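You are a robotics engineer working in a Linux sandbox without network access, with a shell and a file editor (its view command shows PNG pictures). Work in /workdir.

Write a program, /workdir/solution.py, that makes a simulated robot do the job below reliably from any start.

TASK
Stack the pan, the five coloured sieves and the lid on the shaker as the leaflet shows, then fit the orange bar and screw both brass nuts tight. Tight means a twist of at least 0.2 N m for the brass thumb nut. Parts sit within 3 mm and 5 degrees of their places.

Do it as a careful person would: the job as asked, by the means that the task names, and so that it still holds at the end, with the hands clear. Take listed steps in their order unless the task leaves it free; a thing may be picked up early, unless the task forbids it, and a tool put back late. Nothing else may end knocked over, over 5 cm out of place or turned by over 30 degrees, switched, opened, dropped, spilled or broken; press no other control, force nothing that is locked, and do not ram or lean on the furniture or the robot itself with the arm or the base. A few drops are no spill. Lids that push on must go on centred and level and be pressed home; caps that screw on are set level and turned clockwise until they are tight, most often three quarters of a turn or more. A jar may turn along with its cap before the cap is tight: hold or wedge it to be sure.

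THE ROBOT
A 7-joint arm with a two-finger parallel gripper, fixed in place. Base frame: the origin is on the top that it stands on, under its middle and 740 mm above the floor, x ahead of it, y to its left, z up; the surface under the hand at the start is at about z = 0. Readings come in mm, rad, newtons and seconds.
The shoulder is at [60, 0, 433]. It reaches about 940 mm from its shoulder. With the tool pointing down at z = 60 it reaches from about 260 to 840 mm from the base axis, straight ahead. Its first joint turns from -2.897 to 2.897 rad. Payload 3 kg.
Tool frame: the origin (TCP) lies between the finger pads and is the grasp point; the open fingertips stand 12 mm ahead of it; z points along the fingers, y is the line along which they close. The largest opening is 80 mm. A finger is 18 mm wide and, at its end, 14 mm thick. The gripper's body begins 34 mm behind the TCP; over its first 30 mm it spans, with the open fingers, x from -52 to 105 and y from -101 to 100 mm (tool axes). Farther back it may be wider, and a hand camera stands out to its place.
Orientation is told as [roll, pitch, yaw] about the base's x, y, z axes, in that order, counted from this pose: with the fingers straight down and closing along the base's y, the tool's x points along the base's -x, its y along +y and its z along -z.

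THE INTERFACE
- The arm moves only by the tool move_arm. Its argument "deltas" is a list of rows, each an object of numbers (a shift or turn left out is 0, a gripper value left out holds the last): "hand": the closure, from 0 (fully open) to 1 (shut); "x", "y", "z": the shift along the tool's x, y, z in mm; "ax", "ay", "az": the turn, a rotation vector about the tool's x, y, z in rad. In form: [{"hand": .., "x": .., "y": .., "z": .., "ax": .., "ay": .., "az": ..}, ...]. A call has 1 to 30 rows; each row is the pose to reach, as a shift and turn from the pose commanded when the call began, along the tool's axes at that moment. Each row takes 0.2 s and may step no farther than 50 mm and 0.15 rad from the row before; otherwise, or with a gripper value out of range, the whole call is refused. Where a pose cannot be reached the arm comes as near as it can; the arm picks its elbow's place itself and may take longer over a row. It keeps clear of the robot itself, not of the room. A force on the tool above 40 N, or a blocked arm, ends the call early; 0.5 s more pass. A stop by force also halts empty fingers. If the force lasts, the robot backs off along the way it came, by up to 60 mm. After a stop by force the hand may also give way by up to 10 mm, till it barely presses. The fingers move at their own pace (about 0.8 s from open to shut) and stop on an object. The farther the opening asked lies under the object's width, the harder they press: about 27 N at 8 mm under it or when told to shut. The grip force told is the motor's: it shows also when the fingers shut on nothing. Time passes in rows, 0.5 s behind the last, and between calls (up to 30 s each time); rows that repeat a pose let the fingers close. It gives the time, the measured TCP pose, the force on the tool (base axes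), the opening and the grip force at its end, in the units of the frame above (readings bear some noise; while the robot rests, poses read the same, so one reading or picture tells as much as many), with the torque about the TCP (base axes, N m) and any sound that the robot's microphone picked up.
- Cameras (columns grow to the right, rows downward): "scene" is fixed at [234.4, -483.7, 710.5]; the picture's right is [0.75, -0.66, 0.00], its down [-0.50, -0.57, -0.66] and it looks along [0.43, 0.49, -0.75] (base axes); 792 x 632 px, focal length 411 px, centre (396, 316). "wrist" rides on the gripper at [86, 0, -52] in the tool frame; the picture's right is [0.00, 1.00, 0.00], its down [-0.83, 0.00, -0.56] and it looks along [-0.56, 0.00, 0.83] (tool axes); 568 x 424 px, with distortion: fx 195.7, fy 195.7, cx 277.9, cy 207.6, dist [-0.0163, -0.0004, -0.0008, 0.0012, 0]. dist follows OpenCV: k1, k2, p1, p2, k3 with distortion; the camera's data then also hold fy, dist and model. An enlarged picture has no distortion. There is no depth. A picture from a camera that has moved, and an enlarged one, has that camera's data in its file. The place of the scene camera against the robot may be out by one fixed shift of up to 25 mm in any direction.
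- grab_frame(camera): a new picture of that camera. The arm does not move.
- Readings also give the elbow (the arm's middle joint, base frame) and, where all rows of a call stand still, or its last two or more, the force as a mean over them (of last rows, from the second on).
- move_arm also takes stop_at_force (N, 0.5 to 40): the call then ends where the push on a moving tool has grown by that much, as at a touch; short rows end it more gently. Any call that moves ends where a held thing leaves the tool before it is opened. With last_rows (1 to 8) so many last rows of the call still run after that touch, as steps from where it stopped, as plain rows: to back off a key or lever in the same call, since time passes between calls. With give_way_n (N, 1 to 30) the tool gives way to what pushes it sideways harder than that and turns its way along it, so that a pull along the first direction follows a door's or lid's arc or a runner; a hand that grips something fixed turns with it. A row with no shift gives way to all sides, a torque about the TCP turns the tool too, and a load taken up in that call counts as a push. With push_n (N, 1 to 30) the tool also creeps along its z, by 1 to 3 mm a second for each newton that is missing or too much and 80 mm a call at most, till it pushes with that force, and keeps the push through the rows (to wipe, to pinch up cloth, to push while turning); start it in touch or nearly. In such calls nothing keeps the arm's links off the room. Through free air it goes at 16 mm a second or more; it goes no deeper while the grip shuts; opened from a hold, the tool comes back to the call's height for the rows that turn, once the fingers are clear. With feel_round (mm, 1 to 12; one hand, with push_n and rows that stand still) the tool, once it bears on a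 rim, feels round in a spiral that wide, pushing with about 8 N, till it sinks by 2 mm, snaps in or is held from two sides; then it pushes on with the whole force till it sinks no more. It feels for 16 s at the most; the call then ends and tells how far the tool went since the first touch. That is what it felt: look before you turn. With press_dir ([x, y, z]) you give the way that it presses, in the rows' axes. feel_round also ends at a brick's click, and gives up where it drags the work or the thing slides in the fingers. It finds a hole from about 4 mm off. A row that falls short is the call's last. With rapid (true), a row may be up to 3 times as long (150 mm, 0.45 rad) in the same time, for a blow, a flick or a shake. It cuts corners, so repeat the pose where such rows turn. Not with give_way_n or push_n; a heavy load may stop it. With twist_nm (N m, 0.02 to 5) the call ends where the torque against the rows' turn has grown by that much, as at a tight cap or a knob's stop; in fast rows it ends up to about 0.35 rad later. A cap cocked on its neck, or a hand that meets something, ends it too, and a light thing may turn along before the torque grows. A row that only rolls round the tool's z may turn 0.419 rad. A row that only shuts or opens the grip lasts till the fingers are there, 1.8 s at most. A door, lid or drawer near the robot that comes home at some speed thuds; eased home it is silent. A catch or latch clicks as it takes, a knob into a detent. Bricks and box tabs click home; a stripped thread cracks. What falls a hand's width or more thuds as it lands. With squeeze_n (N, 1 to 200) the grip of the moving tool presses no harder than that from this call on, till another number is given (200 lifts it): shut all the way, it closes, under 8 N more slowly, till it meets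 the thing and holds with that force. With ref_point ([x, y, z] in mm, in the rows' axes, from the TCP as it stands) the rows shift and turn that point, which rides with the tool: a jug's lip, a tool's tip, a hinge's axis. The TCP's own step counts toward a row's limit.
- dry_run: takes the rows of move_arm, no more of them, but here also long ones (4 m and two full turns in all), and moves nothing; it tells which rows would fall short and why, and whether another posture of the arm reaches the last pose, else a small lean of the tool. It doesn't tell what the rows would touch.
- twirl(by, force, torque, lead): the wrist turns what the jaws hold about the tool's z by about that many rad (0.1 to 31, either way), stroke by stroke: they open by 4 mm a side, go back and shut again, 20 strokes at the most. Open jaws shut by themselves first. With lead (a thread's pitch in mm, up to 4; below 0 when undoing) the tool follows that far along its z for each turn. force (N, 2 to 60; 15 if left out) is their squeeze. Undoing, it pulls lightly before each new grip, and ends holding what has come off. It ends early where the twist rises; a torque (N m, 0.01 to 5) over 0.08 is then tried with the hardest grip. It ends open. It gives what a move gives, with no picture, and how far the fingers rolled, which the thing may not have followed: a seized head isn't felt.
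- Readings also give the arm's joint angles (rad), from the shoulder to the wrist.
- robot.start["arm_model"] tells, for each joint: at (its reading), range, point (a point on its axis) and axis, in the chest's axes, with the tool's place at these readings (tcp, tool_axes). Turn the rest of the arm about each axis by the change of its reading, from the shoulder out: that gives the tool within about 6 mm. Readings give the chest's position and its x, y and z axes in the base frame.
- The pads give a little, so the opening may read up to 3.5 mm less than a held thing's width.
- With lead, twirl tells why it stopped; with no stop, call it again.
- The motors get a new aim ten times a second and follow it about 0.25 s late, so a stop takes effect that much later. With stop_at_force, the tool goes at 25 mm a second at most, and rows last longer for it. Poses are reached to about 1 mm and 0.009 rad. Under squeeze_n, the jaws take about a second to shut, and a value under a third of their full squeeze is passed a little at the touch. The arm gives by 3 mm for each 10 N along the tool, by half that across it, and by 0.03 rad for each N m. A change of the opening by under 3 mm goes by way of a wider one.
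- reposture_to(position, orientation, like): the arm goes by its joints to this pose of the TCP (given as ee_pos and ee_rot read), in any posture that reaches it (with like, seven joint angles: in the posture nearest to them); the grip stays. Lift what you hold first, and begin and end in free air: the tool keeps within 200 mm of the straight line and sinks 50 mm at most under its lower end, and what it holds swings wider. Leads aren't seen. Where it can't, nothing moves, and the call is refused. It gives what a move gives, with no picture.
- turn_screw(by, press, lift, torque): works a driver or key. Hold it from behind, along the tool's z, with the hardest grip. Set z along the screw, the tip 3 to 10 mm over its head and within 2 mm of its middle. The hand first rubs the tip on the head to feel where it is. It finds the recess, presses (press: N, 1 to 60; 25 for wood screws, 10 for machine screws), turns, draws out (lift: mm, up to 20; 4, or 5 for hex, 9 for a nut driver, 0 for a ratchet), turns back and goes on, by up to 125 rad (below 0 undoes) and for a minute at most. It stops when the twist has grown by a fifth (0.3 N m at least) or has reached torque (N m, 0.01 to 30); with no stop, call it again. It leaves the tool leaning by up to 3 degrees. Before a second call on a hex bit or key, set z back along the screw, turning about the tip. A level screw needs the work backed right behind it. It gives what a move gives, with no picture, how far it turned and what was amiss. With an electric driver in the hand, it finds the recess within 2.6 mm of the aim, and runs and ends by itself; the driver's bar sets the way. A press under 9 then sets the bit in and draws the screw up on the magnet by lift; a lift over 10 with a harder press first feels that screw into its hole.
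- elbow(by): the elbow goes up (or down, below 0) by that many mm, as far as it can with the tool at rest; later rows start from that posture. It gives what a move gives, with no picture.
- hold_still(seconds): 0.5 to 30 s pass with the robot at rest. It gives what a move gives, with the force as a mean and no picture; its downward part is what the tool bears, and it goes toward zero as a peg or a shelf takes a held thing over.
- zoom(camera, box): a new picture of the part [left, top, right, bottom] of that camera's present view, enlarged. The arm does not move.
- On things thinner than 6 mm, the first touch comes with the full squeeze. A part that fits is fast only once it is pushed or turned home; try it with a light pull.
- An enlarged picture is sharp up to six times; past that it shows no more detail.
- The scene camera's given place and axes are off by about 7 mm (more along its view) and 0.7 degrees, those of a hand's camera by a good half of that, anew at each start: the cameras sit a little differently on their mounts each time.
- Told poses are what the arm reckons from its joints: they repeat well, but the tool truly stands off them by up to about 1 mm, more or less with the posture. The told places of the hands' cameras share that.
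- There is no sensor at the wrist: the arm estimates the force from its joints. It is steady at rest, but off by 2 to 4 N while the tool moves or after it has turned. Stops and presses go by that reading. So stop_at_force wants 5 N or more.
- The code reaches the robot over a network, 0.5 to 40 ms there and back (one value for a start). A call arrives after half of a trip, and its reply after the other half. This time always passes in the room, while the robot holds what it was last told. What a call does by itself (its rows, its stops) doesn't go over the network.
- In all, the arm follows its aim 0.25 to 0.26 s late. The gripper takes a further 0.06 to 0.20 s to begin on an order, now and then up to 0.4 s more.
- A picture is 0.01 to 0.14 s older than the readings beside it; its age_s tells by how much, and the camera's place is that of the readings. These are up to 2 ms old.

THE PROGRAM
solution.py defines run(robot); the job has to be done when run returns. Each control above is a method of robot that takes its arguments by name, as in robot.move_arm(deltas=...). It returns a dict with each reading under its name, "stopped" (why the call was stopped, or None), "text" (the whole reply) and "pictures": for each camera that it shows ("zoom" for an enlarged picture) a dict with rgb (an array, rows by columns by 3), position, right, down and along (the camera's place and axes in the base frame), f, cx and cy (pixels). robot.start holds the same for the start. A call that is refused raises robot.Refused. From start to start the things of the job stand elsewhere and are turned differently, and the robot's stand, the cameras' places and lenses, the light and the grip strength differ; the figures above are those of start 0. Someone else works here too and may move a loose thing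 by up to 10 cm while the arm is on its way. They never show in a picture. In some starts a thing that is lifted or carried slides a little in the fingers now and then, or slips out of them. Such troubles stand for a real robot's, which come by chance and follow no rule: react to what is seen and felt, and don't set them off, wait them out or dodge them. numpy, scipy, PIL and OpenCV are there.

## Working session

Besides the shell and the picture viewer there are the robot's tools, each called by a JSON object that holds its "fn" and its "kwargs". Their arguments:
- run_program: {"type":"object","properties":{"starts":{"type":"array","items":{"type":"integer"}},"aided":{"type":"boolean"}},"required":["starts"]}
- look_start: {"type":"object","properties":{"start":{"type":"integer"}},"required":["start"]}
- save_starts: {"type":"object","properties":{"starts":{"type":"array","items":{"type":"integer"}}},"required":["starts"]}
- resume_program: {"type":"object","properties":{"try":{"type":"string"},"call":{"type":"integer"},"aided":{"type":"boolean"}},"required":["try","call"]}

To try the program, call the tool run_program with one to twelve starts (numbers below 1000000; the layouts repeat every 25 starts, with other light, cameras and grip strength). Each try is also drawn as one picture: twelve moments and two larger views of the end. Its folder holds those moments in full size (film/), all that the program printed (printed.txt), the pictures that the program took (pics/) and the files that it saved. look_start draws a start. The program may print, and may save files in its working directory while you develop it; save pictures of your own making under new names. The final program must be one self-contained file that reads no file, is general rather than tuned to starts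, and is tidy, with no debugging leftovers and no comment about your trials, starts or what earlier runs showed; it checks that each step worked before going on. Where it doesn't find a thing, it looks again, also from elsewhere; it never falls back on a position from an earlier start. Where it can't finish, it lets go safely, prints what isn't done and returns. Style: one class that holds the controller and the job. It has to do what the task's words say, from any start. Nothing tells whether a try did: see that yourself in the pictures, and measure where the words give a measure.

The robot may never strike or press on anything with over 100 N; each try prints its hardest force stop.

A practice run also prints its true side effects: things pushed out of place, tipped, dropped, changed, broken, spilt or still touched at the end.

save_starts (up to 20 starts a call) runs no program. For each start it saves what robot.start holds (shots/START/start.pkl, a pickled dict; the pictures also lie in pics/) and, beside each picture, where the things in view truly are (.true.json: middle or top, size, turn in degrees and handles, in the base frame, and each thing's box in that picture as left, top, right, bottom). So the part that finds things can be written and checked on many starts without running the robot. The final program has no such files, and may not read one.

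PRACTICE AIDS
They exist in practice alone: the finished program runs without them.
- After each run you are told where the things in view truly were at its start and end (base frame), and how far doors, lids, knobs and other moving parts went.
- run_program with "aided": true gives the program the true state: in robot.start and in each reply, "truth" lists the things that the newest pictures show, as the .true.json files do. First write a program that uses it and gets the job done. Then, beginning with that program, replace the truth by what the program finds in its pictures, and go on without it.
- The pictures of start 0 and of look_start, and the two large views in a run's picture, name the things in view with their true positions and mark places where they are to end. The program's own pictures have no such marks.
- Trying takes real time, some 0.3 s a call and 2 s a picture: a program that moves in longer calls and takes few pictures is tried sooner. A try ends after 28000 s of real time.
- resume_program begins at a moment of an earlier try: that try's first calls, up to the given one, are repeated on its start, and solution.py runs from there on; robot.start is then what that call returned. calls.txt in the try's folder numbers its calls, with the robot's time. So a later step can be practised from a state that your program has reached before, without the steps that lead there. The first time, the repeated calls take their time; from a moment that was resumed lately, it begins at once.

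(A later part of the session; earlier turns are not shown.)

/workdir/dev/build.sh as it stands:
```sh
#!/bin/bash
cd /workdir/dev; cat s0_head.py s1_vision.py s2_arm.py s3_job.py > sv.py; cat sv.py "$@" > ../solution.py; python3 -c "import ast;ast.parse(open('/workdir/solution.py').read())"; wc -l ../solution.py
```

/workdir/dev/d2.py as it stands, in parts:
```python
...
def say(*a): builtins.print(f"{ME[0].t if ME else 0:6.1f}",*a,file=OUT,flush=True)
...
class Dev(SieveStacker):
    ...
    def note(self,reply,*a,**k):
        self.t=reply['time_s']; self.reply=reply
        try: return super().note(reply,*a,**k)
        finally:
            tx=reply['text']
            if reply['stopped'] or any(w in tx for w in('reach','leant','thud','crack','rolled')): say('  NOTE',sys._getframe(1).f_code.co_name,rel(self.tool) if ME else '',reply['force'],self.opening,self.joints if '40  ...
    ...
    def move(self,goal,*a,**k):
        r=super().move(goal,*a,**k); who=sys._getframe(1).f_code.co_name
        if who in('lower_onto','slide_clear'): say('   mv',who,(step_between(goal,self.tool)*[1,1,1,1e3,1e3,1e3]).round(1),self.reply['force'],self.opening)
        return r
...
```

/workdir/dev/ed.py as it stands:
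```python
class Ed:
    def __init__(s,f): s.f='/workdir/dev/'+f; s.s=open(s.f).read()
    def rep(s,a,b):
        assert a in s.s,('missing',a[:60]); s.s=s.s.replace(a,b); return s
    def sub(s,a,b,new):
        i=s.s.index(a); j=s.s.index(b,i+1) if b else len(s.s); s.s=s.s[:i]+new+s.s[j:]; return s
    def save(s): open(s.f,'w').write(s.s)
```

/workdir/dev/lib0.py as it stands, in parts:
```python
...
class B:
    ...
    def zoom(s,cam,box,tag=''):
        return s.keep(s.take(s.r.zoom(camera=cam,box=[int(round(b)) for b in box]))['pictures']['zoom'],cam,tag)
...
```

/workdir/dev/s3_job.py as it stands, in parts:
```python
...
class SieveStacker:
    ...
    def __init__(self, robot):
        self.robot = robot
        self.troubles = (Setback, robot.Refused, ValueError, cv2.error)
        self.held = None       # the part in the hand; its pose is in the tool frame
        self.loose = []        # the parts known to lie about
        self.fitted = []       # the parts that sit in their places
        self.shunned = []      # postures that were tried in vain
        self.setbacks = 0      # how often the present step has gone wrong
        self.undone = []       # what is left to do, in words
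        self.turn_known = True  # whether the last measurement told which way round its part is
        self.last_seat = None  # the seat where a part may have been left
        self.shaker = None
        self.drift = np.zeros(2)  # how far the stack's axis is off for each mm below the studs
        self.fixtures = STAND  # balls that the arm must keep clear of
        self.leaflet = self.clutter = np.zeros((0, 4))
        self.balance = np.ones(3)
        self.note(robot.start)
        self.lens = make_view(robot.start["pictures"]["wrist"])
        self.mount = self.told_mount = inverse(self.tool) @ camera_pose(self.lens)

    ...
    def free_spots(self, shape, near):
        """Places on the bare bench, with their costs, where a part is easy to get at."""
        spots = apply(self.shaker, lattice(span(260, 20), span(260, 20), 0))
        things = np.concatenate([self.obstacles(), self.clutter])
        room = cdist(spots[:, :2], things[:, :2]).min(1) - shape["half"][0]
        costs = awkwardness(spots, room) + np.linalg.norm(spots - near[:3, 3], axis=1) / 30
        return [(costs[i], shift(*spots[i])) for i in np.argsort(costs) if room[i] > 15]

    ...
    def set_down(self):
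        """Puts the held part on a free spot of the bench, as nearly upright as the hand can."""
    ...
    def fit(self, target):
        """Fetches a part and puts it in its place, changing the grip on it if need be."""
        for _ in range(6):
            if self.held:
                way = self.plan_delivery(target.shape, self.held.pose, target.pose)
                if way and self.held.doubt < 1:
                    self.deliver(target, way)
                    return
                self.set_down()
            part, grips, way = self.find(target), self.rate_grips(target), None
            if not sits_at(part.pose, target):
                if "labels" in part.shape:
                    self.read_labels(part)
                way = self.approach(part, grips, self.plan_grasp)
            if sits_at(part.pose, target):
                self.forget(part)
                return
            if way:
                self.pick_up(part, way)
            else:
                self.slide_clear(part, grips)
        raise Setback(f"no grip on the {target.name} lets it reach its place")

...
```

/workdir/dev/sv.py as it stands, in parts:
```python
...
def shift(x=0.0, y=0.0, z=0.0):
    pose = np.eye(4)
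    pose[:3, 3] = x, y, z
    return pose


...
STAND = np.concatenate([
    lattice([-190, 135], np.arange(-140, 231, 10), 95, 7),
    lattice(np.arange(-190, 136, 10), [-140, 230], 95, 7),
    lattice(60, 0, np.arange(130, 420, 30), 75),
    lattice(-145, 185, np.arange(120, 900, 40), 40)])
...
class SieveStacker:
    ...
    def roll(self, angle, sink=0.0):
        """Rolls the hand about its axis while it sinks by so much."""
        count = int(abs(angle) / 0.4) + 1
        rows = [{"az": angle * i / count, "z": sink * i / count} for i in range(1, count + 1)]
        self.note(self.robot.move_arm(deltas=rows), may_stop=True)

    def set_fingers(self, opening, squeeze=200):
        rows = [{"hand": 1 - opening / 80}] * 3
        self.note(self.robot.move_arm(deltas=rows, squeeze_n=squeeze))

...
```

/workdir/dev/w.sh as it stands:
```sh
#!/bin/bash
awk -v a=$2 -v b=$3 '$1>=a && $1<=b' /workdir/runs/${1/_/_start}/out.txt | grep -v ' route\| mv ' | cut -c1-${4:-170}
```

View /workdir/runs/065_start524/film.png

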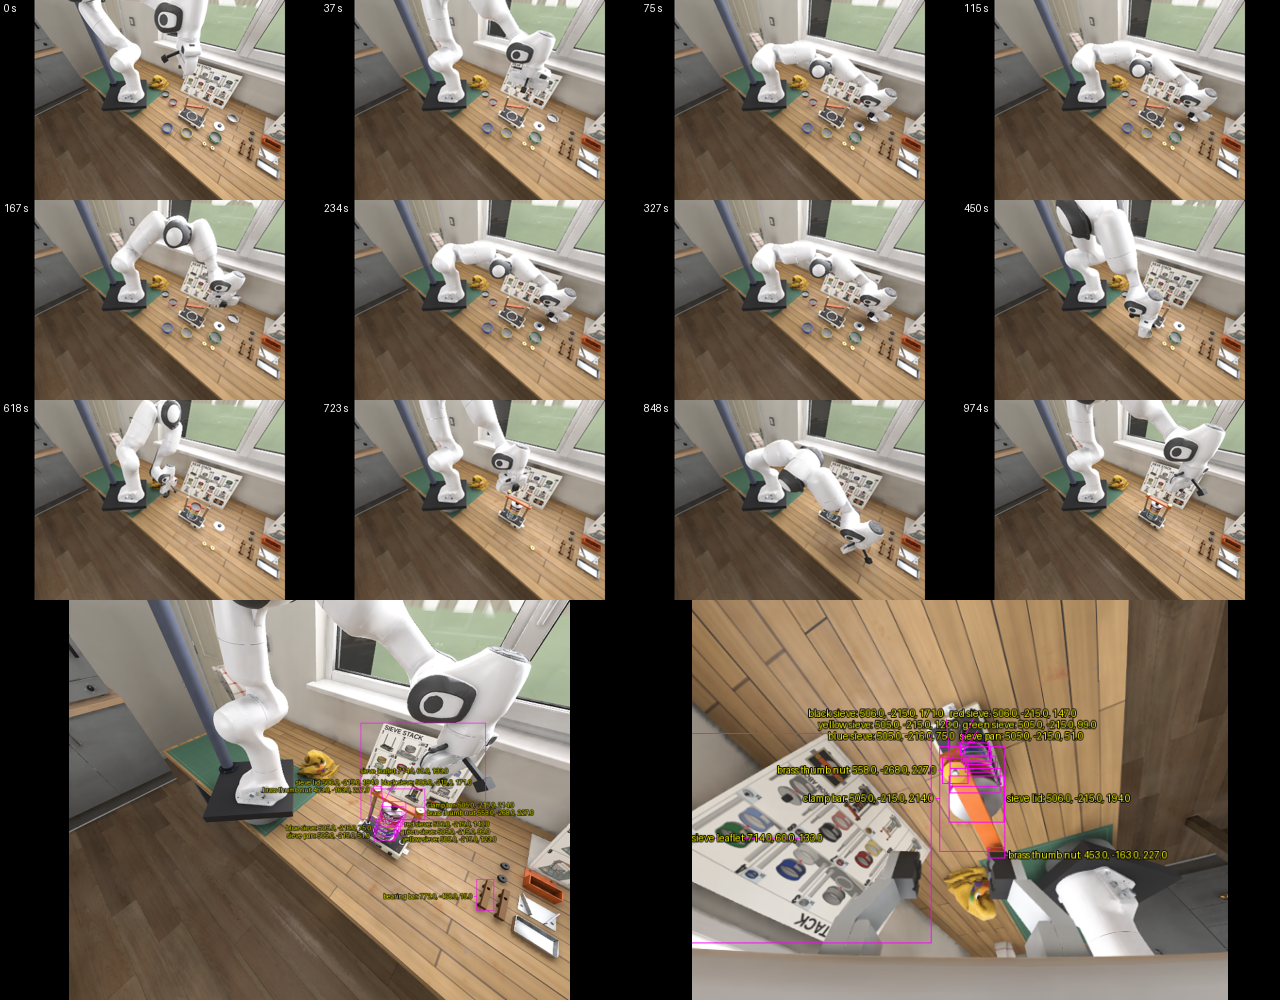

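```bash
cd /workdir/dev; ./w.sh 065_524 40 115 200 | grep -v NOTE | head -40; echo ...; ./w.sh 065_524 335 400 200 | head -30
```

```text
  46.3   exam 18 approach pan q0.88 True (255.4,201.2,0.0|z 0.000,0.000,1.0|x 70) d [ 2.1 -2.7  0. ]
  50.9   meas 19 has_hold/pick_up/pick_up pan q0.84 (254.8,201.4,-0.4|z -0.004,0.000,1.0|x 70) d [ 0.   0.6 -0.4] LAB 0.6 -> 70.3
  52.2  plan plan_delivery 0.0s None
  52.2  plan set_down 0.0s ('18.4', '(222.3,201.0,78.0|z 0.001,0.149,-1.0|x 89)', '(222.3,201.0,28.0|z 0.001,0.149,-1.0|x 89)', '[-0.19  1.27 -0.23  0.98  0.46  0.87  1.83]')
  53.3   meas 20 measure_held/set_down pan q0.86 (259.2,200.2,50.0|z -0.004,0.000,1.0|x 73) d [-0.   0.6 -0.4] LAB 0.6 -> 74.0
  59.6  plan read_labels 0.0s ('1.3', '(120.0,160.2,112.0|z 0.000,-0.000,-1.0|x 122)', '(120.0,160.2,112.0|z 0.000,-0.000,-1.0|x 122)', '[-0.28  0.84  0.    1.68  0.    0.62  1.52]')
  62.6   meas 21 read_labels pan q0.91 (260.3,199.5,-1.5|z 0.008,0.001,1.0|x 74) d [-0.4 -0.4 -1.5] LAB -0.5 -> 73.2
  62.6  plan plan_grasp 0.1s ('32.3', '(223.0,201.2,78.2|z 0.005,0.149,-1.0|x 88)', '(223.0,201.2,28.2|z 0.005,0.149,-1.0|x 88)', '[-0.19  1.27 -0.23  0.98  0.46  0.87  1.84]')
  66.0   exam 22 approach pan q0.87 True (260.1,199.8,0.0|z 0.000,0.000,1.0|x 73) d [-0.2 -0.2  0. ]
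  70.7   meas 23 has_hold/pick_up/pick_up pan q0.82 (260.2,199.1,0.4|z -0.005,0.000,1.0|x 73) d [-0.7 -0.3  0.4] LAB -0.5 -> 72.7
  71.9  plan plan_delivery 0.1s None
  71.9  plan set_down 0.2s ('18.4', '(223.0,200.4,77.8|z 0.004,0.147,-1.0|x 88)', '(223.0,200.4,27.8|z 0.004,0.147,-1.0|x 88)', '[-0.19  1.27 -0.23  0.98  0.46  0.87  1.84]')
  73.0   meas 24 measure_held/set_down pan q0.87 (259.3,199.1,50.4|z -0.005,-0.002,1.0|x 74) d [-0.7 -0.4  0.4] LAB -0.5 -> 73.1
  79.4  plan read_labels 0.0s ('1.3', '(120.0,160.2,112.0|z 0.000,-0.000,-1.0|x 122)', '(120.0,160.2,112.0|z 0.000,-0.000,-1.0|x 122)', '[-0.28  0.84  0.    1.68  0.    0.62  1.52]')
  82.4   meas 25 read_labels pan q0.90 (259.7,200.6,-1.6|z 0.007,-0.001,1.0|x 74) d [ 0.5  0.4 -1.6] LAB -0.4 -> 73.2
  82.4  plan plan_grasp 0.0s ('32.3', '(223.0,201.2,78.2|z 0.005,0.149,-1.0|x 88)', '(223.0,201.2,28.2|z 0.005,0.149,-1.0|x 88)', '[-0.19  1.27 -0.23  0.98  0.46  0.87  1.84]')
  85.8   exam 26 approach pan q0.87 True (259.6,200.7,0.0|z 0.000,0.000,1.0|x 73) d [0.6 0.6 0. ]
  90.6   meas 27 has_hold/pick_up/pick_up pan q0.83 (259.3,201.2,-0.2|z -0.008,0.002,1.0|x 73) d [ 0.4  0.3 -0.2] LAB 1.8 -> 75.0
  91.9  plan plan_delivery 0.1s None
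  91.9  plan set_down 0.0s ('18.4', '(222.7,201.1,77.8|z 0.004,0.147,-1.0|x 89)', '(222.7,201.1,27.8|z 0.004,0.147,-1.0|x 89)', '[-0.19  1.27 -0.23  0.98  0.46  0.87  1.84]')
  92.9   meas 28 measure_held/set_down pan q0.85 (259.8,200.9,50.1|z -0.007,0.002,1.0|x 74) d [ 0.3  0.3 -0.2] LAB 1.7 -> 75.4
  99.5  plan read_labels 0.0s ('1.3', '(120.0,160.2,112.0|z 0.000,-0.000,-1.0|x 122)', '(120.0,160.2,112.0|z 0.000,-0.000,-1.0|x 122)', '[-0.28  0.84  0.    1.68  0.    0.62  1.52]')
 102.5   meas 29 read_labels pan q0.90 (259.5,199.6,-1.2|z 0.007,-0.000,1.0|x 74) d [-0.5  0.4 -1.2] LAB -0.5 -> 73.1
 102.5  plan plan_grasp 0.1s ('32.3', '(223.0,201.2,78.2|z 0.005,0.149,-1.0|x 88)', '(223.0,201.2,28.2|z 0.005,0.149,-1.0|x 88)', '[-0.19  1.27 -0.23  0.98  0.46  0.87  1.84]')
 105.9   exam 30 approach pan q0.85 True (259.3,199.4,0.0|z 0.000,0.000,1.0|x 73) d [-0.8  0.5  0. ]
 110.5   meas 31 has_hold/pick_up/pick_up pan q0.86 (258.9,199.3,-0.3|z -0.001,0.001,1.0|x 73) d [-0.2  0.3 -0.3] LAB -0.4 -> 72.7
 111.8  plan plan_delivery 0.1s None
 111.8  plan set_down 0.0s ('18.1', '(222.7,200.8,78.3|z 0.001,0.156,-1.0|x 88)', '(222.7,200.8,28.3|z 0.001,0.156,-1.0|x 88)', '[-0.2   1.27 -0.22  0.98  0.45  0.87  1.84]')
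 112.8   meas 32 measure_held/set_down pan q0.87 (259.4,199.5,49.2|z 0.002,0.002,1.0|x 74) d [-0.2  0.2 -0.2] LAB -0.4 -> 73.2
...
 337.5   exam 74 approach pan q0.88 True (259.0,200.1,0.0|z 0.000,0.000,1.0|x 73) d [-0.2  1.   0. ]
 342.2   meas 75 has_hold/pick_up/pick_up pan q0.82 (258.8,200.9,-0.2|z -0.008,0.002,1.0|x 73) d [ 0.8  0.4 -0.2] LAB 1.3 -> 74.5
 343.4  plan plan_delivery 0.1s None
 343.4  plan set_down 0.0s ('18.5', '(222.7,201.7,78.4|z 0.007,0.147,-1.0|x 88)', '(222.7,201.7,28.4|z 0.007,0.147,-1.0|x 88)', '[-0.19  1.27 -0.23  0.98  0.46  0.87  1.85]')
 344.5   meas 76 measure_held/set_down pan q0.85 (259.5,201.2,50.0|z -0.007,0.000,1.0|x 74) d [ 0.7  0.5 -0.1] LAB 1.0 -> 74.7
 351.1  plan read_labels 0.0s ('1.3', '(120.0,160.2,112.0|z 0.000,-0.000,-1.0|x 122)', '(120.0,160.2,112.0|z 0.000,-0.000,-1.0|x 122)', '[-0.28  0.84  0.    1.68  0.    0.62  1.52]')
 354.1   meas 77 read_labels pan q0.90 (260.1,199.2,-0.9|z 0.007,-0.000,1.0|x 74) d [-0.7 -0.3 -0.9] LAB -0.7 -> 72.9
 354.1  plan plan_grasp 0.0s ('32.4', '(223.0,201.3,78.2|z 0.005,0.149,-1.0|x 88)', '(223.0,201.3,28.2|z 0.005,0.149,-1.0|x 88)', '[-0.19  1.27 -0.23  0.98  0.46  0.87  1.85]')
 357.6   exam 78 approach pan q0.86 True (260.0,199.8,0.0|z 0.000,0.000,1.0|x 73) d [-0.2 -0.1  0. ]
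 362.2   meas 79 has_hold/pick_up/pick_up pan q0.83 (260.0,199.9,-0.3|z -0.003,0.002,1.0|x 73) d [ 0.1  0.1 -0.3] LAB 1.0 -> 73.9
 363.4  plan plan_delivery 0.0s None
 363.4  plan set_down 0.0s ('18.2', '(222.9,200.7,78.4|z 0.002,0.149,-1.0|x 89)', '(222.9,200.7,28.4|z 0.002,0.149,-1.0|x 89)', '[-0.19  1.27 -0.23  0.98  0.46  0.87  1.83]')
 364.6   meas 80 measure_held/set_down pan q0.86 (259.8,199.7,49.4|z -0.002,0.003,1.0|x 73) d [ 0.  -0.  -0.3] LAB 0.9 -> 74.4
 371.3  plan read_labels 0.0s ('1.2', '(120.0,160.2,112.0|z 0.000,-0.000,-1.0|x 122)', '(120.0,160.2,112.0|z 0.000,-0.000,-1.0|x 122)', '[-0.28  0.84  0.    1.68  0.    0.62  1.52]')
 375.0   meas 81 read_labels pan q0.91 (260.3,199.8,-1.6|z 0.008,0.000,1.0|x 74) d [-0.1 -0.4 -1.6] LAB -0.4 -> 73.2
 375.0  plan plan_grasp 0.0s ('32.3', '(223.0,201.2,78.2|z 0.005,0.149,-1.0|x 88)', '(223.0,201.2,28.2|z 0.005,0.149,-1.0|x 88)', '[-0.19  1.27 -0.23  0.98  0.46  0.87  1.84]')
 378.8   exam 82 approach pan q0.87 True (260.0,200.3,0.0|z 0.000,0.000,1.0|x 73) d [0.3 0.1 0. ]
 383.4   meas 83 has_hold/pick_up/pick_up pan q0.85 (260.1,199.7,-0.3|z -0.000,0.001,1.0|x 73) d [-0.6 -0.2 -0.3] LAB 0.1 -> 73.3
 384.6 PRINT Setback: the pan slipped out of the fingers
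 387.0 FIT pan
 392.4  survey 12.4s blue(-94.1,-198.0,0.0) lid(198.1,74.5,0.0) yellow(35.6,-140.5,0.0) red(-209.6,37.7,0.0) green(204.1,-38.9,0.0) bar(-43.5,133.2,0.0) pan(244.8,200.6,0.0) black(-331.7,78.4,0.0) nut
 392.4  plan read_labels 0.0s ('1.2', '(132.7,107.6,112.0|z -0.000,0.000,-1.0|x -66)', '(132.7,107.6,112.0|z -0.000,0.000,-1.0|x -66)', '[-0.36  0.81  0.    1.74  0.    0.59 -1.56]')
```

```bash
cd /workdir/runs; for d in 05[2-9]_* 06[0-5]_*; do [ -f $d/out.txt ] && echo $(grep 'END' $d/out.txt | awk '{print $4}') $d $(grep '  stroke ' $d/out.txt | awk '{print $4}'); done | awk 'NF>2' | sort -n | head -32; cat 065_start532/printed.txt | head; grep -n 'stroke\|tighten' 065_start532/out.txt | cut -c1-120
```

```text
21.5 065_start532 0.20+ 0.17+ 0.23+ 0.21+ 0.30+
22.6 061_start522 0.37+ 0.36+
22.7 053_start372 0.34+ 0.39+
23.3 053_start368 0.39+ 0.32+
23.5 061_start512 0.30+ 0.21+ 0.33+ 0.20+ 0.29+ 0.29+ 0.28+
24.4 053_start362 0.35+ 0.26+ 0.32+
24.5 060_start502 0.39+ 0.38+
24.5 061_start520 0.35+ 0.27+ 0.35+
24.6 054_start362 0.24+ 0.36+ 0.27+ 0.37+
24.6 054_start387 0.15+ 0.26+ 0.30+ 0.21+ 0.28+ 0.35+
25.2 061_start515 0.37+ 0.32+
25.4 061_start516 0.31+ 0.43+
25.5 058_start475 0.30+ 0.33+ 0.48+
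25.8 060_start506 0.22+ 0.36+ 0.40+
26.4 065_start533 0.44+ 0.40+
26.6 060_start511 0.46+ 0.24+ 0.25+ 0.36+
26.7 053_start371 0.38+ 0.26+ 0.42+
26.7 061_start514 0.28+ 0.44+ 0.33+
27.2 053_start369 0.29+ 0.24+ 0.33+ 0.36+
27.3 058_start470 0.34+ 0.27+ 0.24+ 0.46+
27.3 060_start507 0.49- 0.35+ 0.54+
27.5 054_start369 0.38+ 0.49+
27.7 054_start377 0.39+ 0.19+ 0.41+
28.4 061_start523 0.32+ 0.44+
28.5 060_start509 0.35+ 0.37+
28.6 065_start525 0.51+ 0.45+
28.7 060_start504 0.48+ 0.34+
28.7 065_start528 0.28+ 0.35+ 0.35+
28.7 065_start529 0.39+ 0.41+
28.9 052_start357 0.52- 0.40- 0.50+ 0.34- 0.38- 0.38- 0.50-
29.3 065_start527 0.47+ 0.51- 0.49+
29.4 053_start363 0.50+ 0.28+ 0.36+
131: 350.0  plan tighten 0.1s ('1.2', '(-74.0,0.0,272.0|z 0.000,0.000,-1.0|x -165)', '(-74.0,0.0,242.0|z 0.000,0.000,-1.
133: 454.1   stroke 0.9 0.20+ (-74.1,0.2,234.0
134: 482.8   stroke 0.9 0.17+ (-74.2,0.3,234.7
135: 511.3   stroke 0.9 0.23+ (-74.4,0.1,234.5
136: 540.2   stroke 0.9 0.21+ (-74.4,0.1,234.1
137: 541.1   meas 80 gauge/tighten nut q0.83 (-73.9,0.1,220.3|z -0.000,0.000,1.0|x 15) d [0.1 0.  0.3] 
150: 570.8  plan tighten 0.1s ('1.0', '(74.0,0.0,272.0|z -0.000,0.000,-1.0|x -30)', '(74.0,0.0,242.0|z -0.000,0.000,-1.0
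151: 673.0   stroke 0.9 0.30+ (73.8,0.1,234.1
152: 673.9   meas 86 gauge/tighten nut q0.87 (74.0,-0.2,219.7|z 0.001,-0.001,1.0|x 15) d [-0.1 -0.2 -0.3] 
```

```bash
cd /workdir/runs; ls | sed 's/_start.*//' | uniq -c | awk '$1<=2{printf "%s ",$2}'; echo; for d in 039* 04[0-9]* 05[0167]*; do [ -f $d/out.txt ] && [ $(ls -d ${d:0:3}_* | wc -l) -le 2 ] && { echo "== $d $(wc -l < $d/out.txt)"; tail -4 $d/out.txt | cut -c1-260; }; done | head -90
```

```text
003 004 005 006 007 009 010 011 012 013 014 016 017 018 020 021 022 023 025 031 032 035 036 040 041 042 048 049 050 051 056 057 059 062 063 064 
== 040_start322 14
 490.6 -1.5 200 22.9 yaw -36.0 tw [0.] end -0.06 [25.8] []
 496.1 -1.5 200 22.8 yaw -35.0 tw [-0.13] end -0.19 [25.8] []
 501.4 -1.5 200 23.0 yaw 49.0 tw [0.] end -0.04 [25.8] []
 501.4 loosened
== 041_start322 22
 654.9   NOTE probe (-74.4,0.1,234.8|z -0.002,0.000,-1.0|x -8) [0.5, -0.8, 0.1] 25.8  stopped in row 2: the torque grew by the amount asked; the commanded pose is now the measured one
 674.8   NOTE probe (-74.2,0.2,234.7|z -0.000,0.003,-1.0|x -39) [2.0, 0.0, 1.4] 25.8  stopped in row 4: the torque grew by the amount asked; the commanded pose is now the measured one
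 694.6   NOTE probe (-74.4,0.4,234.6|z 0.001,0.001,-1.0|x -46) [0.1, 1.5, -1.8] 26.2  stopped in row 5: the torque grew by the amount asked; the commanded pose is now the measured one
 752.3 True 0.1:XXXX(-36.0) 0.2:X.XX(-37.0) 0.3:...X(-37.0) 0.4:...X(-38.0) 0.5:....(-39.0) 0.6:....(-39.0) 0.8:....(-40.0)
== 042_start313 11
 612.8 200 [99.0, 99.0, 98.0, 98.0, 98.0]
 709.5 146:-0.03 142:0.01 139:0.05 135:-0.02 132:0.11 128:-0.02 125:0.07 122:0.10 118:0.08 115:0.08 112:0.30 112:0.20 112:0.13 112:-0.02 112:0.05 110:0.17 107:0.26 105:0.41 103:0.38 102:0.33 102:0.39 101:0.39 101:0.32 101:0.08
 802.8 139:-0.03 135:0.09 132:0.00 129:0.01 125:0.10 121:0.04 119:0.19 115:0.21 112:0.22 109:0.27 108:0.37 107:0.20 107:0.06 107:0.07 107:-0.08 107:0.08 107:0.20 104:0.44 102:0.58 102:0.35 102:0.24 102:0.29 102:0.12 101:0.23
 894.8 138:0.01 135:-0.05 131:0.12 128:0.00 124:-0.07 121:-0.14 118:0.01 114:0.18 111:0.24 108:0.28 106:0.30 106:0.14 106:0.30 106:0.11 106:0.02 106:-0.05 106:0.18 105:0.55 103:0.47 102:0.29 102:0.37 101:0.28 101:0.28 101:0.12
== 048_start352 7
 389.9 flat 4/9 6/12 8/11 7/11 7/11 8/8 !3/-1 5/10 !4/2 9/9 !8/0 5/7
 452.9 y 5/13 4/10 8/13 7/7 8/12 4/10 7/8 7/11 6/11 7/10 6/9 8/9
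 516.1 flat 4/12 7/10 6/12 5/7 4/13 9/8 4/8 8/10 5/7 4/10 8/10 6/11
 578.6 y 8/7 6/11 8/14 6/6 7/13 6/7 7/13 7/8 5/12 4/10 6/10 5/8
== 049_start352 16
 888.9 slant -1/1 1/0 -1/-1 2/-2 -1/-1 1/-1 -1/0 2/-3 -1/-1 -1/-1 -1/1 2/-2
 950.3 flat -0/-0 -1/-2 -1/0 2/-1 -1/-1 0/-2 -2/2 1/-0 1/-1 0/-1 -1/-1 -1/1
1013.1 slant 2/-1 -1/0 0/-1 2/-3 -1/-2 -1/-2 -1/-1 1/-0 -2/1 1/-0 1/-2 -0/-1
1075.4 flat -0/-0 -1/-0 0/-1 -1/-2 1/-1 1/-3 -2/-0 1/-1 -1/0 1/0 -0/-1 2/-2
== 050_start352 0
== 051_start352 107
1349.2   NOTE move (-2.9,119.6,31.7|z -0.087,0.119,-1.0|x -51) [-0.4, -0.1, -2.6] 0.0 [-0.44  0.77  0.2   2.24  0.06  0.17 -1.82] stopped in row 2: the arm was blocked (hand on something outside); the commanded pose is now the measured one
1350.7   NOTE move (-2.4,121.4,32.7|z -0.088,0.128,-1.0|x -50) [0.7, -0.9, -1.7] 0.0 [-0.45  0.77  0.21  2.24  0.06  0.16 -1.83] stopped in row 3: the arm was blocked (hand on something outside); the commanded pose is now the measured one
1351.9   NOTE move (-2.5,120.9,31.7|z -0.090,0.126,-1.0|x -51) [0.6, -0.2, -1.6] 0.0 [-0.45  0.77  0.21  2.23  0.06  0.17 -1.82] stopped in row 3: the arm was blocked (hand on something outside); the commanded pose is now the measured one
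1352.7   NOTE move (-2.8,120.9,34.8|z -0.089,0.127,-1.0|x -51) [0.6, 0.5, -0.8] 0.0 [-0.45  0.76  0.21  2.24  0.06  0.17 -1.82] stopped in row 2: the arm was blocked; the commanded pose is now the measured one
== 056_start452 288
1095.6   stroke 0.9 0.33+ (74.2,-0.1,234.4
1096.5   meas 192 gauge/tighten nut q0.90 (74.0,-0.1,219.8|z -0.000,0.002,1.0|x 150) d [-0.   0.  -0.2]
1098.0 PRINT The stack is built and clamped.
1098.0 END grip 30.5 real 1273 shaker [ 470.21 -180.02] -45.0
== 056_start460 126
 547.6   stroke 0.9 0.49+ (73.6,-0.3,234.6
 548.6   meas 76 gauge/tighten nut q0.86 (74.0,-0.2,219.6|z -0.000,0.001,1.0|x -165) d [-0.   0.2 -0.4]
 550.1 PRINT The stack is built and clamped.
 550.1 END grip 33.6 real 490 shaker [ 470.   -180.55] -45.0
```

```bash
cd /workdir/runs; cat 042_start313/out.txt | cut -c1-330; tail -32 042_start313/solution.py; grep -n ' 53[89]\.\| 54[01]\.' 065_start532/calls.txt; cat 041_start322/out.txt | grep -v NOTE | cut -c1-250
```

```text
 398.6 -77.0
 430.4 6 [-163.0, 129.0, 116.0, 111.0, 109.0]
 460.9 10 [109.0, 107.0, 106.0, 105.0, 104.0]
 492.4 15 [104.0, 103.0, 103.0, 103.0, 102.0]
 524.6 20 [102.0, 102.0, 102.0, 101.0, 101.0]
 555.4 25 [101.0, 101.0, 101.0, 101.0, 101.0]
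 584.3 33 [100.0, 100.0, 100.0, 100.0, 99.0]
 612.8 200 [99.0, 99.0, 98.0, 98.0, 98.0]
 709.5 146:-0.03 142:0.01 139:0.05 135:-0.02 132:0.11 128:-0.02 125:0.07 122:0.10 118:0.08 115:0.08 112:0.30 112:0.20 112:0.13 112:-0.02 112:0.05 110:0.17 107:0.26 105:0.41 103:0.38 102:0.33 102:0.39 101:0.39 101:0.32 101:0.08
 802.8 139:-0.03 135:0.09 132:0.00 129:0.01 125:0.10 121:0.04 119:0.19 115:0.21 112:0.22 109:0.27 108:0.37 107:0.20 107:0.06 107:0.07 107:-0.08 107:0.08 107:0.20 104:0.44 102:0.58 102:0.35 102:0.24 102:0.29 102:0.12 101:0.23
 894.8 138:0.01 135:-0.05 131:0.12 128:0.00 124:-0.07 121:-0.14 118:0.01 114:0.18 111:0.24 108:0.28 106:0.30 106:0.14 106:0.30 106:0.11 106:0.02 106:-0.05 106:0.18 105:0.55 103:0.47 102:0.29 102:0.37 101:0.28 101:0.28 101:0.12
def restore(robot,path):
    s=Dev.__new__(Dev); vars(s).update(pickle.load(open(path+'/state.pkl','rb'))); s.robot=robot; ME.append(s)
    s.held=None
    r=robot.hold_still(seconds=0.5); s.note(r)
    s.lens=make_view(robot.grab_frame(camera='wrist')['pictures']['wrist'])
    return s
def run(robot):
    s=restore(robot,'/workdir/runs/039_start313')
    def truth():
        r=robot.zoom(camera='wrist',box=[200,150,360,270])
        return [t['yaw'] for t in r['truth'] if 'brass' in str(t) and t['centre'][2]>100][0]
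    def stroke(by,sq,steps=1,start=-3.3,tr=False):
        s.roll(start-s.joints[6]); t0=s.twist; s.set_fingers(0,sq); T=[];O=[];Y=[]; f=s.reply['finger_force']
        for i in range(steps):
            s.roll(by/steps); T.append(s.twist-t0); O.append(s.opening)
            if tr: Y.append(truth())
        s.set_fingers(37)
        say(by,sq,f,'yaw',truth(),'tw',np.array(T),'end %.2f'%(s.twist-t0),O,Y)
    s.set_fingers(37)
    def brisk(by,sq,start=-3.3):
        s.roll(start-s.joints[6]); s.set_fingers(0,sq); f=s.reply['finger_force']; s.roll(by); s.set_fingers(37); return truth()
    say(truth())
    for sq in (6,10,15,20,25,33,200):
        say(sq,[brisk(1.5,sq) for i in range(5)])
    for rep in range(3):
        y0=truth()
        while abs((truth()-y0+180)%360-180)<25: brisk(-0.7,200,-2)
        s.roll(-3-s.joints[6]); out=[]
        for k in range(24):
            s.set_fingers(0,200); s.roll(0.06); a=s.twist; s.set_fingers(37); out.append('%d:%.2f'%(truth(),a-s.twist))
        say(*out)
    s.move(shift(z=40)@s.tool)
428:428 538.1 s move_arm
429:429 538.9 s move_arm
430:430 540.2 s move_arm
431:431 541.1 s move_arm
432:432 541.1 s zoom
 412.7 149.0
 464.5 False 0.1:.X..(77.0) 0.2:.X..(69.0) 0.3:....(66.0) 0.4:....(67.0) 0.5:....(67.0) 0.6:....(67.0) 0.8:....(68.0)
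 471.5 -4 33 22.8 yaw 137.0 tw [0.23] end 0.17 [25.8] []
 479.4 -4 33 23.7 yaw 7.0 tw [0.03] end 0.04 [26.2] []
 607.2 True 0.1:.XX.(-47.0) 0.2:....(-116.0) 0.3:....(176.0) 0.4:....(107.0) 0.5:....(39.0) 0.6:....(-21.0) 0.8:....(-34.0)
 612.8 1.5 33 23.3 yaw -35.0 tw [0.18] end 0.12 [26.2] []
 618.4 1.5 33 23.4 yaw -35.0 tw [0.17] end 0.13 [26.2] []
 624.1 1.5 33 22.9 yaw -36.0 tw [-0.06] end -0.13 [26.2] []
 752.3 True 0.1:XXXX(-36.0) 0.2:X.XX(-37.0) 0.3:...X(-37.0) 0.4:...X(-38.0) 0.5:....(-39.0) 0.6:....(-39.0) 0.8:....(-40.0)
```

```bash
cd /workdir/dev; cat > d5.py <<'E'

def run(robot):
    robot.start['pictures']=robot.grab_frame(camera='wrist')['pictures']
    s=Dev(robot); ME.append(s); here=s.tool[:3,3].copy()
    def truth():
        r=robot.zoom(camera='wrist',box=[200,150,360,270])
        return min([t for t in r['truth'] if 'brass' in str(t)],key=lambda t:np.linalg.norm(here-t['centre']))['yaw']
    def brisk(by,sq,start=-3.3):
        s.roll(start-s.joints[6]); s.set_fingers(0,sq); s.roll(by); s.set_fingers(37); return truth()
    def loosen():
        y0=truth(); out=[]
        for _ in range(12):
            out.append(brisk(-0.7,200,-2))
            if abs((out[-1]-y0+180)%360-180)>25: break
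        say('loosen',out)
    say('as left',truth())
    for start in (-3,-1):
        loosen()
        s.roll(start-s.joints[6]); out=[]
        for k in range(22):
            s.set_fingers(0,200); s.roll(0.07); a=s.twist; s.set_fingers(37); out.append('%d:%.2f'%(truth(),a-s.twist))
        say(*out)
    loosen()
    for sq in (4,8,15,33,200):
        say(sq,[brisk(1.5,sq) for i in range(4)])
    say('long',[brisk(5,200) for i in range(4)])
    out=[]
    for i in range(4):
        s.roll(-3.3-s.joints[6]); s.set_fingers(0,200)
        try: s.note(robot.move_arm(deltas=[{'az':1.2*k} for k in (1,2,3)],rapid=True),True)
        except robot.Refused as e: say(e); s.note(robot.move_arm(deltas=[{'az':.449*k} for k in range(1,9)],rapid=True),True)
        s.set_fingers(37); out.append(truth())
    say('rapid',out)
    s.move(shift(z=40)@s.tool)
E
./build.sh d2.py d5.py
```

```text
1839 ../solution.py
```

{"fn": "resume_program", "kwargs": {"try": "065_start532", "call": 430, "aided": true}}

```text
start 532: the program ran to its end; ended at 939 s after 393 calls; force stops 3, the hardest at 40 N; side effects: none; picture: runs/066_start532/film.png
truly, at the start (base frame, mm): sieve pan middle [710.0, -347.0, 15.0], turned -34.0 degrees; blue sieve middle [239.0, -32.0, 15.0], turned -100.0 degrees; green sieve middle [449.0, -457.0, 15.0], turned -138.0 degrees; yellow sieve middle [419.0, 56.0, 15.0], turned -77.0 degrees; red sieve middle [553.0, -69.0, 15.0], turned -19.0 degrees; black sieve middle [292.0, 115.0, 15.0], turned -67.0 degrees; sieve lid middle [652.0, -203.0, 14.0], turned 47.0 degrees; clamp bar middle [327.0, -176.0, 6.0], turned 123.0 degrees; brass thumb nut middle [606.0, -341.0, 7.0], turned 27.0 degrees; brass thumb nut middle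 [525.0, -310.0, 7.0], turned 158.0 degrees; sieve leaflet middle [711.0, 23.0, 133.0], turned -42.0 degrees
truly, at the end (base frame, mm): sieve pan middle [470.0, -181.0, 51.0], turned -44.0 degrees; blue sieve middle [470.0, -181.0, 75.0], turned -45.0 degrees; green sieve middle [470.0, -180.0, 99.0], turned -45.0 degrees; yellow sieve middle [470.0, -180.0, 123.0], turned -45.0 degrees; red sieve middle [470.0, -180.0, 147.0], turned -45.0 degrees; black sieve middle [470.0, -181.0, 171.0], turned 135.0 degrees; sieve lid middle [470.0, -181.0, 194.0], turned 47.0 degrees; clamp bar middle [470.0, -181.0, 214.0], turned 135.0 degrees; brass thumb nut middle [606.0, -341.0, 7.0], turned 27.0 degrees; brass thumb nut middle [418.0, -128.0, 227.0], turned 144.0 degrees; sieve leaflet middle [711.0, 23.0, 133.0], turned -42.0 degrees
```

```bash
cd /workdir/dev; cat ../runs/066_start532/out.txt | cut -c1-300; ./build.sh
```

```text
 540.2 as left 149.0
 548.3   NOTE roll (417.2,-127.4,233.9|z -0.005,0.003,-1.0|x -52) [-1.2, 10.5, -4.8] 26.1 [-0.01 -0.09 -0.35  2.79 -0.07  0.44 -2.52] stopped in row 2: the force on the tool passed its limit at 40 N (the readings are from after the stop); the commanded pose is now the measured one
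 582.4 loosen [149.0, 149.0, 150.0, 150.0, 150.0, 152.0, 152.0, 153.0, -179.0]
 660.8 177:-0.05 173:0.21 169:0.13 165:-0.05 164:0.16 164:0.05 164:0.10 164:-0.13 163:-0.02 161:0.18 158:0.28 156:0.27 156:0.23 156:0.19 156:0.20 156:0.20 156:0.04 156:-0.27 155:0.12 155:0.24 155:0.07 155:0.12
 670.3 loosen [157.0, -178.0]
 749.1 178:0.01 174:0.00 170:0.11 166:0.13 162:0.14 161:0.11 161:0.02 161:-0.04 161:0.00 161:-0.03 161:0.21 159:0.20 156:0.39 156:0.10 156:0.16 156:0.08 156:0.08 156:0.03 156:0.00 156:0.14 156:0.23 156:0.17
 759.5 loosen [156.0, -177.0]
 784.0 4 [161.0, 158.0, 156.0, 155.0]
 808.3 8 [154.0, 153.0, 152.0, 151.0]
 831.4 15 [151.0, 151.0, 150.0, 150.0]
 853.9 33 [150.0, 149.0, 149.0, 149.0]
 875.6 200 [149.0, 148.0, 148.0, 148.0]
 907.5   NOTE roll (417.5,-127.7,234.2|z 0.001,0.003,-1.0|x -118) [-1.7, 6.8, -3.0] 26.1 [-0.09 -0.09 -0.26  2.79 -0.04  0.44 -1.4 ] stopped in row 7: the force on the tool passed its limit at 40 N (the readings are from after the stop); the commanded pose is now the measured one
 908.8 long [146.0, 146.0, 145.0, 144.0]
 911.7 row 1 steps farther than a row can; nothing moved
 919.5 row 1 steps farther than a row can; nothing moved
 927.1 row 1 steps farther than a row can; nothing moved
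 934.4 row 1 steps farther than a row can; nothing moved
 936.3   NOTE run (417.8,-127.9,234.4|z 0.002,0.004,-1.0|x -146) [-0.3, 4.1, -2.5] 25.7 [-0.13 -0.09 -0.23  2.79 -0.04  0.43 -0.92] stopped in row 7: the force on the tool passed its limit at 40 N (the readings are from after the stop); the commanded pose is now the measured one
 938.0 rapid [144.0, 144.0, 144.0, 144.0]
1729 ../solution.py
```

```bash
cd /workdir/dev; for i in 0_head 1_vision 2_arm 3_job; do cp s$i.py s${i:0:1}_v065.py; done; ./w.sh 065_534 85 125 200 | head -24; echo; ./w.sh 061_512 225 260 200 | head -20; echo; cd ../runs; for d in 061_* 065_*; do echo -n "${d##*t}:$(grep -c 'plan set_down' $d/out.txt) "; done
```

```text
  85.8   meas 30 measure_held/deliver pan q0.89 (-0.8,-124.8,66.1|z 0.004,0.005,1.0|x -180) d [0.7 0.5 0. ] LAB -0.4 -> 179.8
  87.4   meas 31 measure_held/lower_onto/deliver pan q0.89 (-0.0,-1.0,65.7|z 0.004,0.005,1.0|x 180) d [ 0.1 -0.  -0. ] LAB -0.6 -> 178.9
  92.7   meas 32 measure_held/lower_onto/deliver pan q0.89 (0.5,0.5,36.3|z -0.002,-0.002,1.0|x 180) d [-0.  -0.   0.2] LAB 0.5 -> -179.6
  95.2   meas 33 deliver pan q0.87 (0.4,0.4,36.1|z 0.001,0.000,1.0|x 180) d [-0.1 -0.3  0.1] LAB 0.6 -> -179.4
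  97.0 FIT blue
  97.0  plan read_labels 0.1s ('1.2', '(-151.6,89.2,112.0|z -0.000,-0.000,-1.0|x 2)', '(-151.6,89.2,112.0|z -0.000,-0.000,-1.0|x 2)', '[-0.03  0.35  0.    2.77  0.    0.02 -2.43]')
 103.6   meas 34 read_labels blue q0.98 (-185.2,-52.8,-0.2|z 0.001,0.000,1.0|x -0) d [ 0.3 -0.4 -0.2] LAB -31.7 -> -31.7
 103.6  plan plan_grasp 0.0s ('17.1', '(-174.9,-17.0,77.0|z -0.000,0.000,-1.0|x -17)', '(-174.9,-17.0,27.0|z -0.000,0.000,-1.0|x -17)', '[-0.25  0.48  0.    2.94  0.   -0.27 -2.31]')
 104.9 PRINT Setback: there is no clear way for the arm
 121.2 FIT blue
 124.6  survey 10.4s bar(18.3,128.2,0.0) blue(-185.4,-52.7,0.0) lid(252.9,100.0,0.0) green(143.7,-143.3,0.0) red(10.5,-151.9,0.0) yellow(-144.5,128.6,0.0) black(-319.2,119.4,0.0) nut(235.1,-170.8,0.0)
 124.6  plan read_labels 0.0s ('1.0', '(-41.8,-76.4,112.0|z -0.000,0.000,-1.0|x -83)', '(-41.8,-76.4,112.0|z -0.000,0.000,-1.0|x -83)', '[-0.56  0.37  0.    2.71  0.    0.06 -1.46]')

 229.9   meas 51 measure_held/lower_onto/deliver yellow q0.99 (0.3,0.4,108.4|z -0.002,0.001,1.0|x 0) d [ 0.1  0.2 -0.1] LAB 0.1 -> 0.1
 232.3   meas 52 deliver yellow q0.95 (0.5,0.5,108.1|z -0.001,0.001,1.0|x 0) d [0.6 0.7 0.1] LAB -0.1 -> -0.1
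 234.1 FIT red
 234.1  plan read_labels 0.1s ('0.8', '(-47.4,-144.6,112.0|z 0.000,0.000,-1.0|x -105)', '(-47.4,-144.6,112.0|z 0.000,0.000,-1.0|x -105)', '[ 1.06  0.37  0.    2.71  0.    0.06 -1.04]')
 239.5   meas 53 read_labels red q0.98 (-173.1,-70.4,-0.0|z -0.001,0.001,1.0|x 0) d [-0.5 -0.1 -0. ] LAB 7.6 -> 7.6
 239.5  plan plan_grasp 0.1s ('18.6', '(-186.8,-36.2,77.0|z -0.000,-0.000,-1.0|x 23)', '(-186.8,-36.2,27.0|z -0.000,-0.000,-1.0|x 23)', '[ 1.53  0.47 -0.    2.86  0.   -0.19 -2.8 ]')
 240.9 PRINT Setback: there is no clear way for the arm
 254.2 FIT red

512:2 513:0 514:1 515:1 516:0 517:1 518:0 519:0 520:2 521:2 522:0 523:2 524:17 525:1 526:1 527:0 528:1 529:1 530:2 531:1 532:1 533:1 534:1 535:0 
```

```bash
cd /workdir/dev; python - <<'E'
from ed import Ed
Ed('s3_job.py').rep('''                    return
                self.set_down()
''','''                    return
                self.set_down()
                if way is None:
                    self.shunned.append(self.joints)  # the same grip would fail again
''').rep('''np.linalg.norm(spots - near[:3, 3], axis=1) / 30''','''np.linalg.norm(spots - near[:3, 3], axis=1) / 60''').rep('''        self.held = None       # the part in the hand; its pose is in the tool frame
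        self.loose = []        # the parts known to lie about
        self.fitted = []       # the parts that sit in their places
        self.shunned = []      # postures that were tried in vain
        self.setbacks = 0      # how often the present step has gone wrong
        self.undone = []       # what is left to do, in words
        self.turn_known = True  # whether the last measurement told which way round its part is
        self.last_seat = None  # the seat where a part may have been left
        self.shaker = None
        self.drift = np.zeros(2)  # how far the stack's axis is off for each mm below the studs
        self.fixtures = STAND  # balls that the arm must keep clear of
''','''        self.held = None          # the part in the hand; its pose is in the tool frame
        self.loose = []           # the parts known to lie about
        self.fitted = []          # the parts that sit in their places
        self.shunned = []         # postures that were tried in vain
        self.setbacks = 0         # how often the present step has gone wrong
        self.undone = []          # what is left to do, in words
        self.turn_known = True    # whether the last measurement told which way round its part is
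        self.last_seat = None     # the seat where a part may have been left
        self.drift = np.zeros(2)  # how far the stack's axis is off for each mm below the studs
        self.fixtures = STAND     # balls that the arm must keep clear of
        self.shaker = None
''').save()
E
./build.sh d2.py; cd ../runs; for d in 061_* 065_*; do grep 'plan set_down' $d/out.txt | head -2 | cut -c1-100 | sed "s/^/${d##*t} /"; done
```

```text
1807 ../solution.py
512   59.1  plan set_down 0.4s ('21.7', '(118.8,-177.0,78.8|z 0.294,-0.009,-1.0|x -2)', '(118.8,-177.0,2
512  120.8  plan set_down 0.1s ('11.3', '(-214.7,33.2,80.2|z -0.315,-0.303,-0.9|x -136)', '(-214.7,33.2,
514   86.8  plan set_down 0.1s ('13.6', '(-213.2,-234.7,79.5|z -0.663,0.276,-0.7|x 157)', '(-213.2,-234.
515  446.2  plan set_down 0.2s ('12.2', '(-264.7,127.1,80.2|z -0.531,-0.481,-0.7|x -138)', '(-264.7,127.
517   56.4  plan set_down 0.3s ('17.4', '(-33.3,155.0,79.1|z -0.173,-0.399,-0.9|x -113)', '(-33.3,155.0,
520   53.7  plan set_down 0.5s ('15.8', '(272.7,185.3,80.2|z 0.402,0.154,-0.9|x 20)', '(272.7,185.3,30.2
520   76.7  plan set_down 0.0s ('13.7', '(189.8,218.8,79.0|z -0.166,0.245,-1.0|x -56)', '(189.8,218.8,29
521  132.5  plan set_down 2.3s ('20.6', '(24.1,-196.1,79.5|z -0.404,-0.052,-0.9|x 7)', '(24.1,-196.1,29.
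521  287.9  plan set_down 0.1s ('14.2', '(4.0,-193.2,77.8|z -0.132,0.070,-1.0|x 154)', '(4.0,-193.2,27.8
523   67.8  plan set_down 0.1s ('19.7', '(258.2,83.0,78.3|z 0.154,-0.002,-1.0|x -3)', '(258.2,83.0,28.3|
523  123.4  plan set_down 0.5s ('13.6', '(-259.2,216.5,79.9|z -0.409,0.011,-0.9|x -1)', '(-259.2,216.5,2
524   52.2  plan set_down 0.0s ('18.4', '(222.3,201.0,78.0|z 0.001,0.149,-1.0|x 89)', '(222.3,201.0,28.0
524   71.9  plan set_down 0.2s ('18.4', '(223.0,200.4,77.8|z 0.004,0.147,-1.0|x 88)', '(223.0,200.4,27.8
525   49.9  plan set_down 0.0s ('16.8', '(222.9,-232.7,78.4|z 0.132,-0.071,-1.0|x -27)', '(222.9,-232.7,
526   85.4  plan set_down 0.2s ('13.2', '(135.5,-248.5,78.0|z -0.036,0.143,-1.0|x 108)', '(135.5,-248.5,
528   84.3  plan set_down 0.2s ('20.5', '(46.8,-163.5,79.8|z -0.426,0.073,-0.9|x 171)', '(46.8,-163.5,29
529  124.5  plan set_down 0.1s ('18.4', '(-262.1,-3.7,79.7|z -0.411,-0.016,-0.9|x 3)', '(-262.1,-3.7,29.
530  543.0  plan set_down 1.1s ('19.4', '(200.0,-160.0,66.6|z -0.404,0.058,-0.9|x -8)', '(200.0,-160.0,1
530  577.7  plan set_down 0.8s ('15.0', '(120.0,-160.0,66.6|z -0.404,0.058,-0.9|x -8)', '(120.0,-160.0,1
531   80.2  plan set_down 0.1s ('17.5', '(226.1,34.5,78.9|z -0.068,-0.134,-1.0|x -113)', '(226.1,34.5,28
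532   87.4  plan set_down 0.2s ('16.9', '(50.2,-219.6,78.8|z 0.159,-0.241,-1.0|x 124)', '(50.2,-219.6,28
533   83.0  plan set_down 0.0s ('16.1', '(-241.7,-2.4,79.7|z -0.406,-0.023,-0.9|x 3)', '(-241.7,-2.4,29.
534   58.3  plan set_down 0.1s ('10.6', '(239.8,-2.6,79.0|z -0.146,-0.010,-1.0|x -179)', '(239.8,-2.6,29
```

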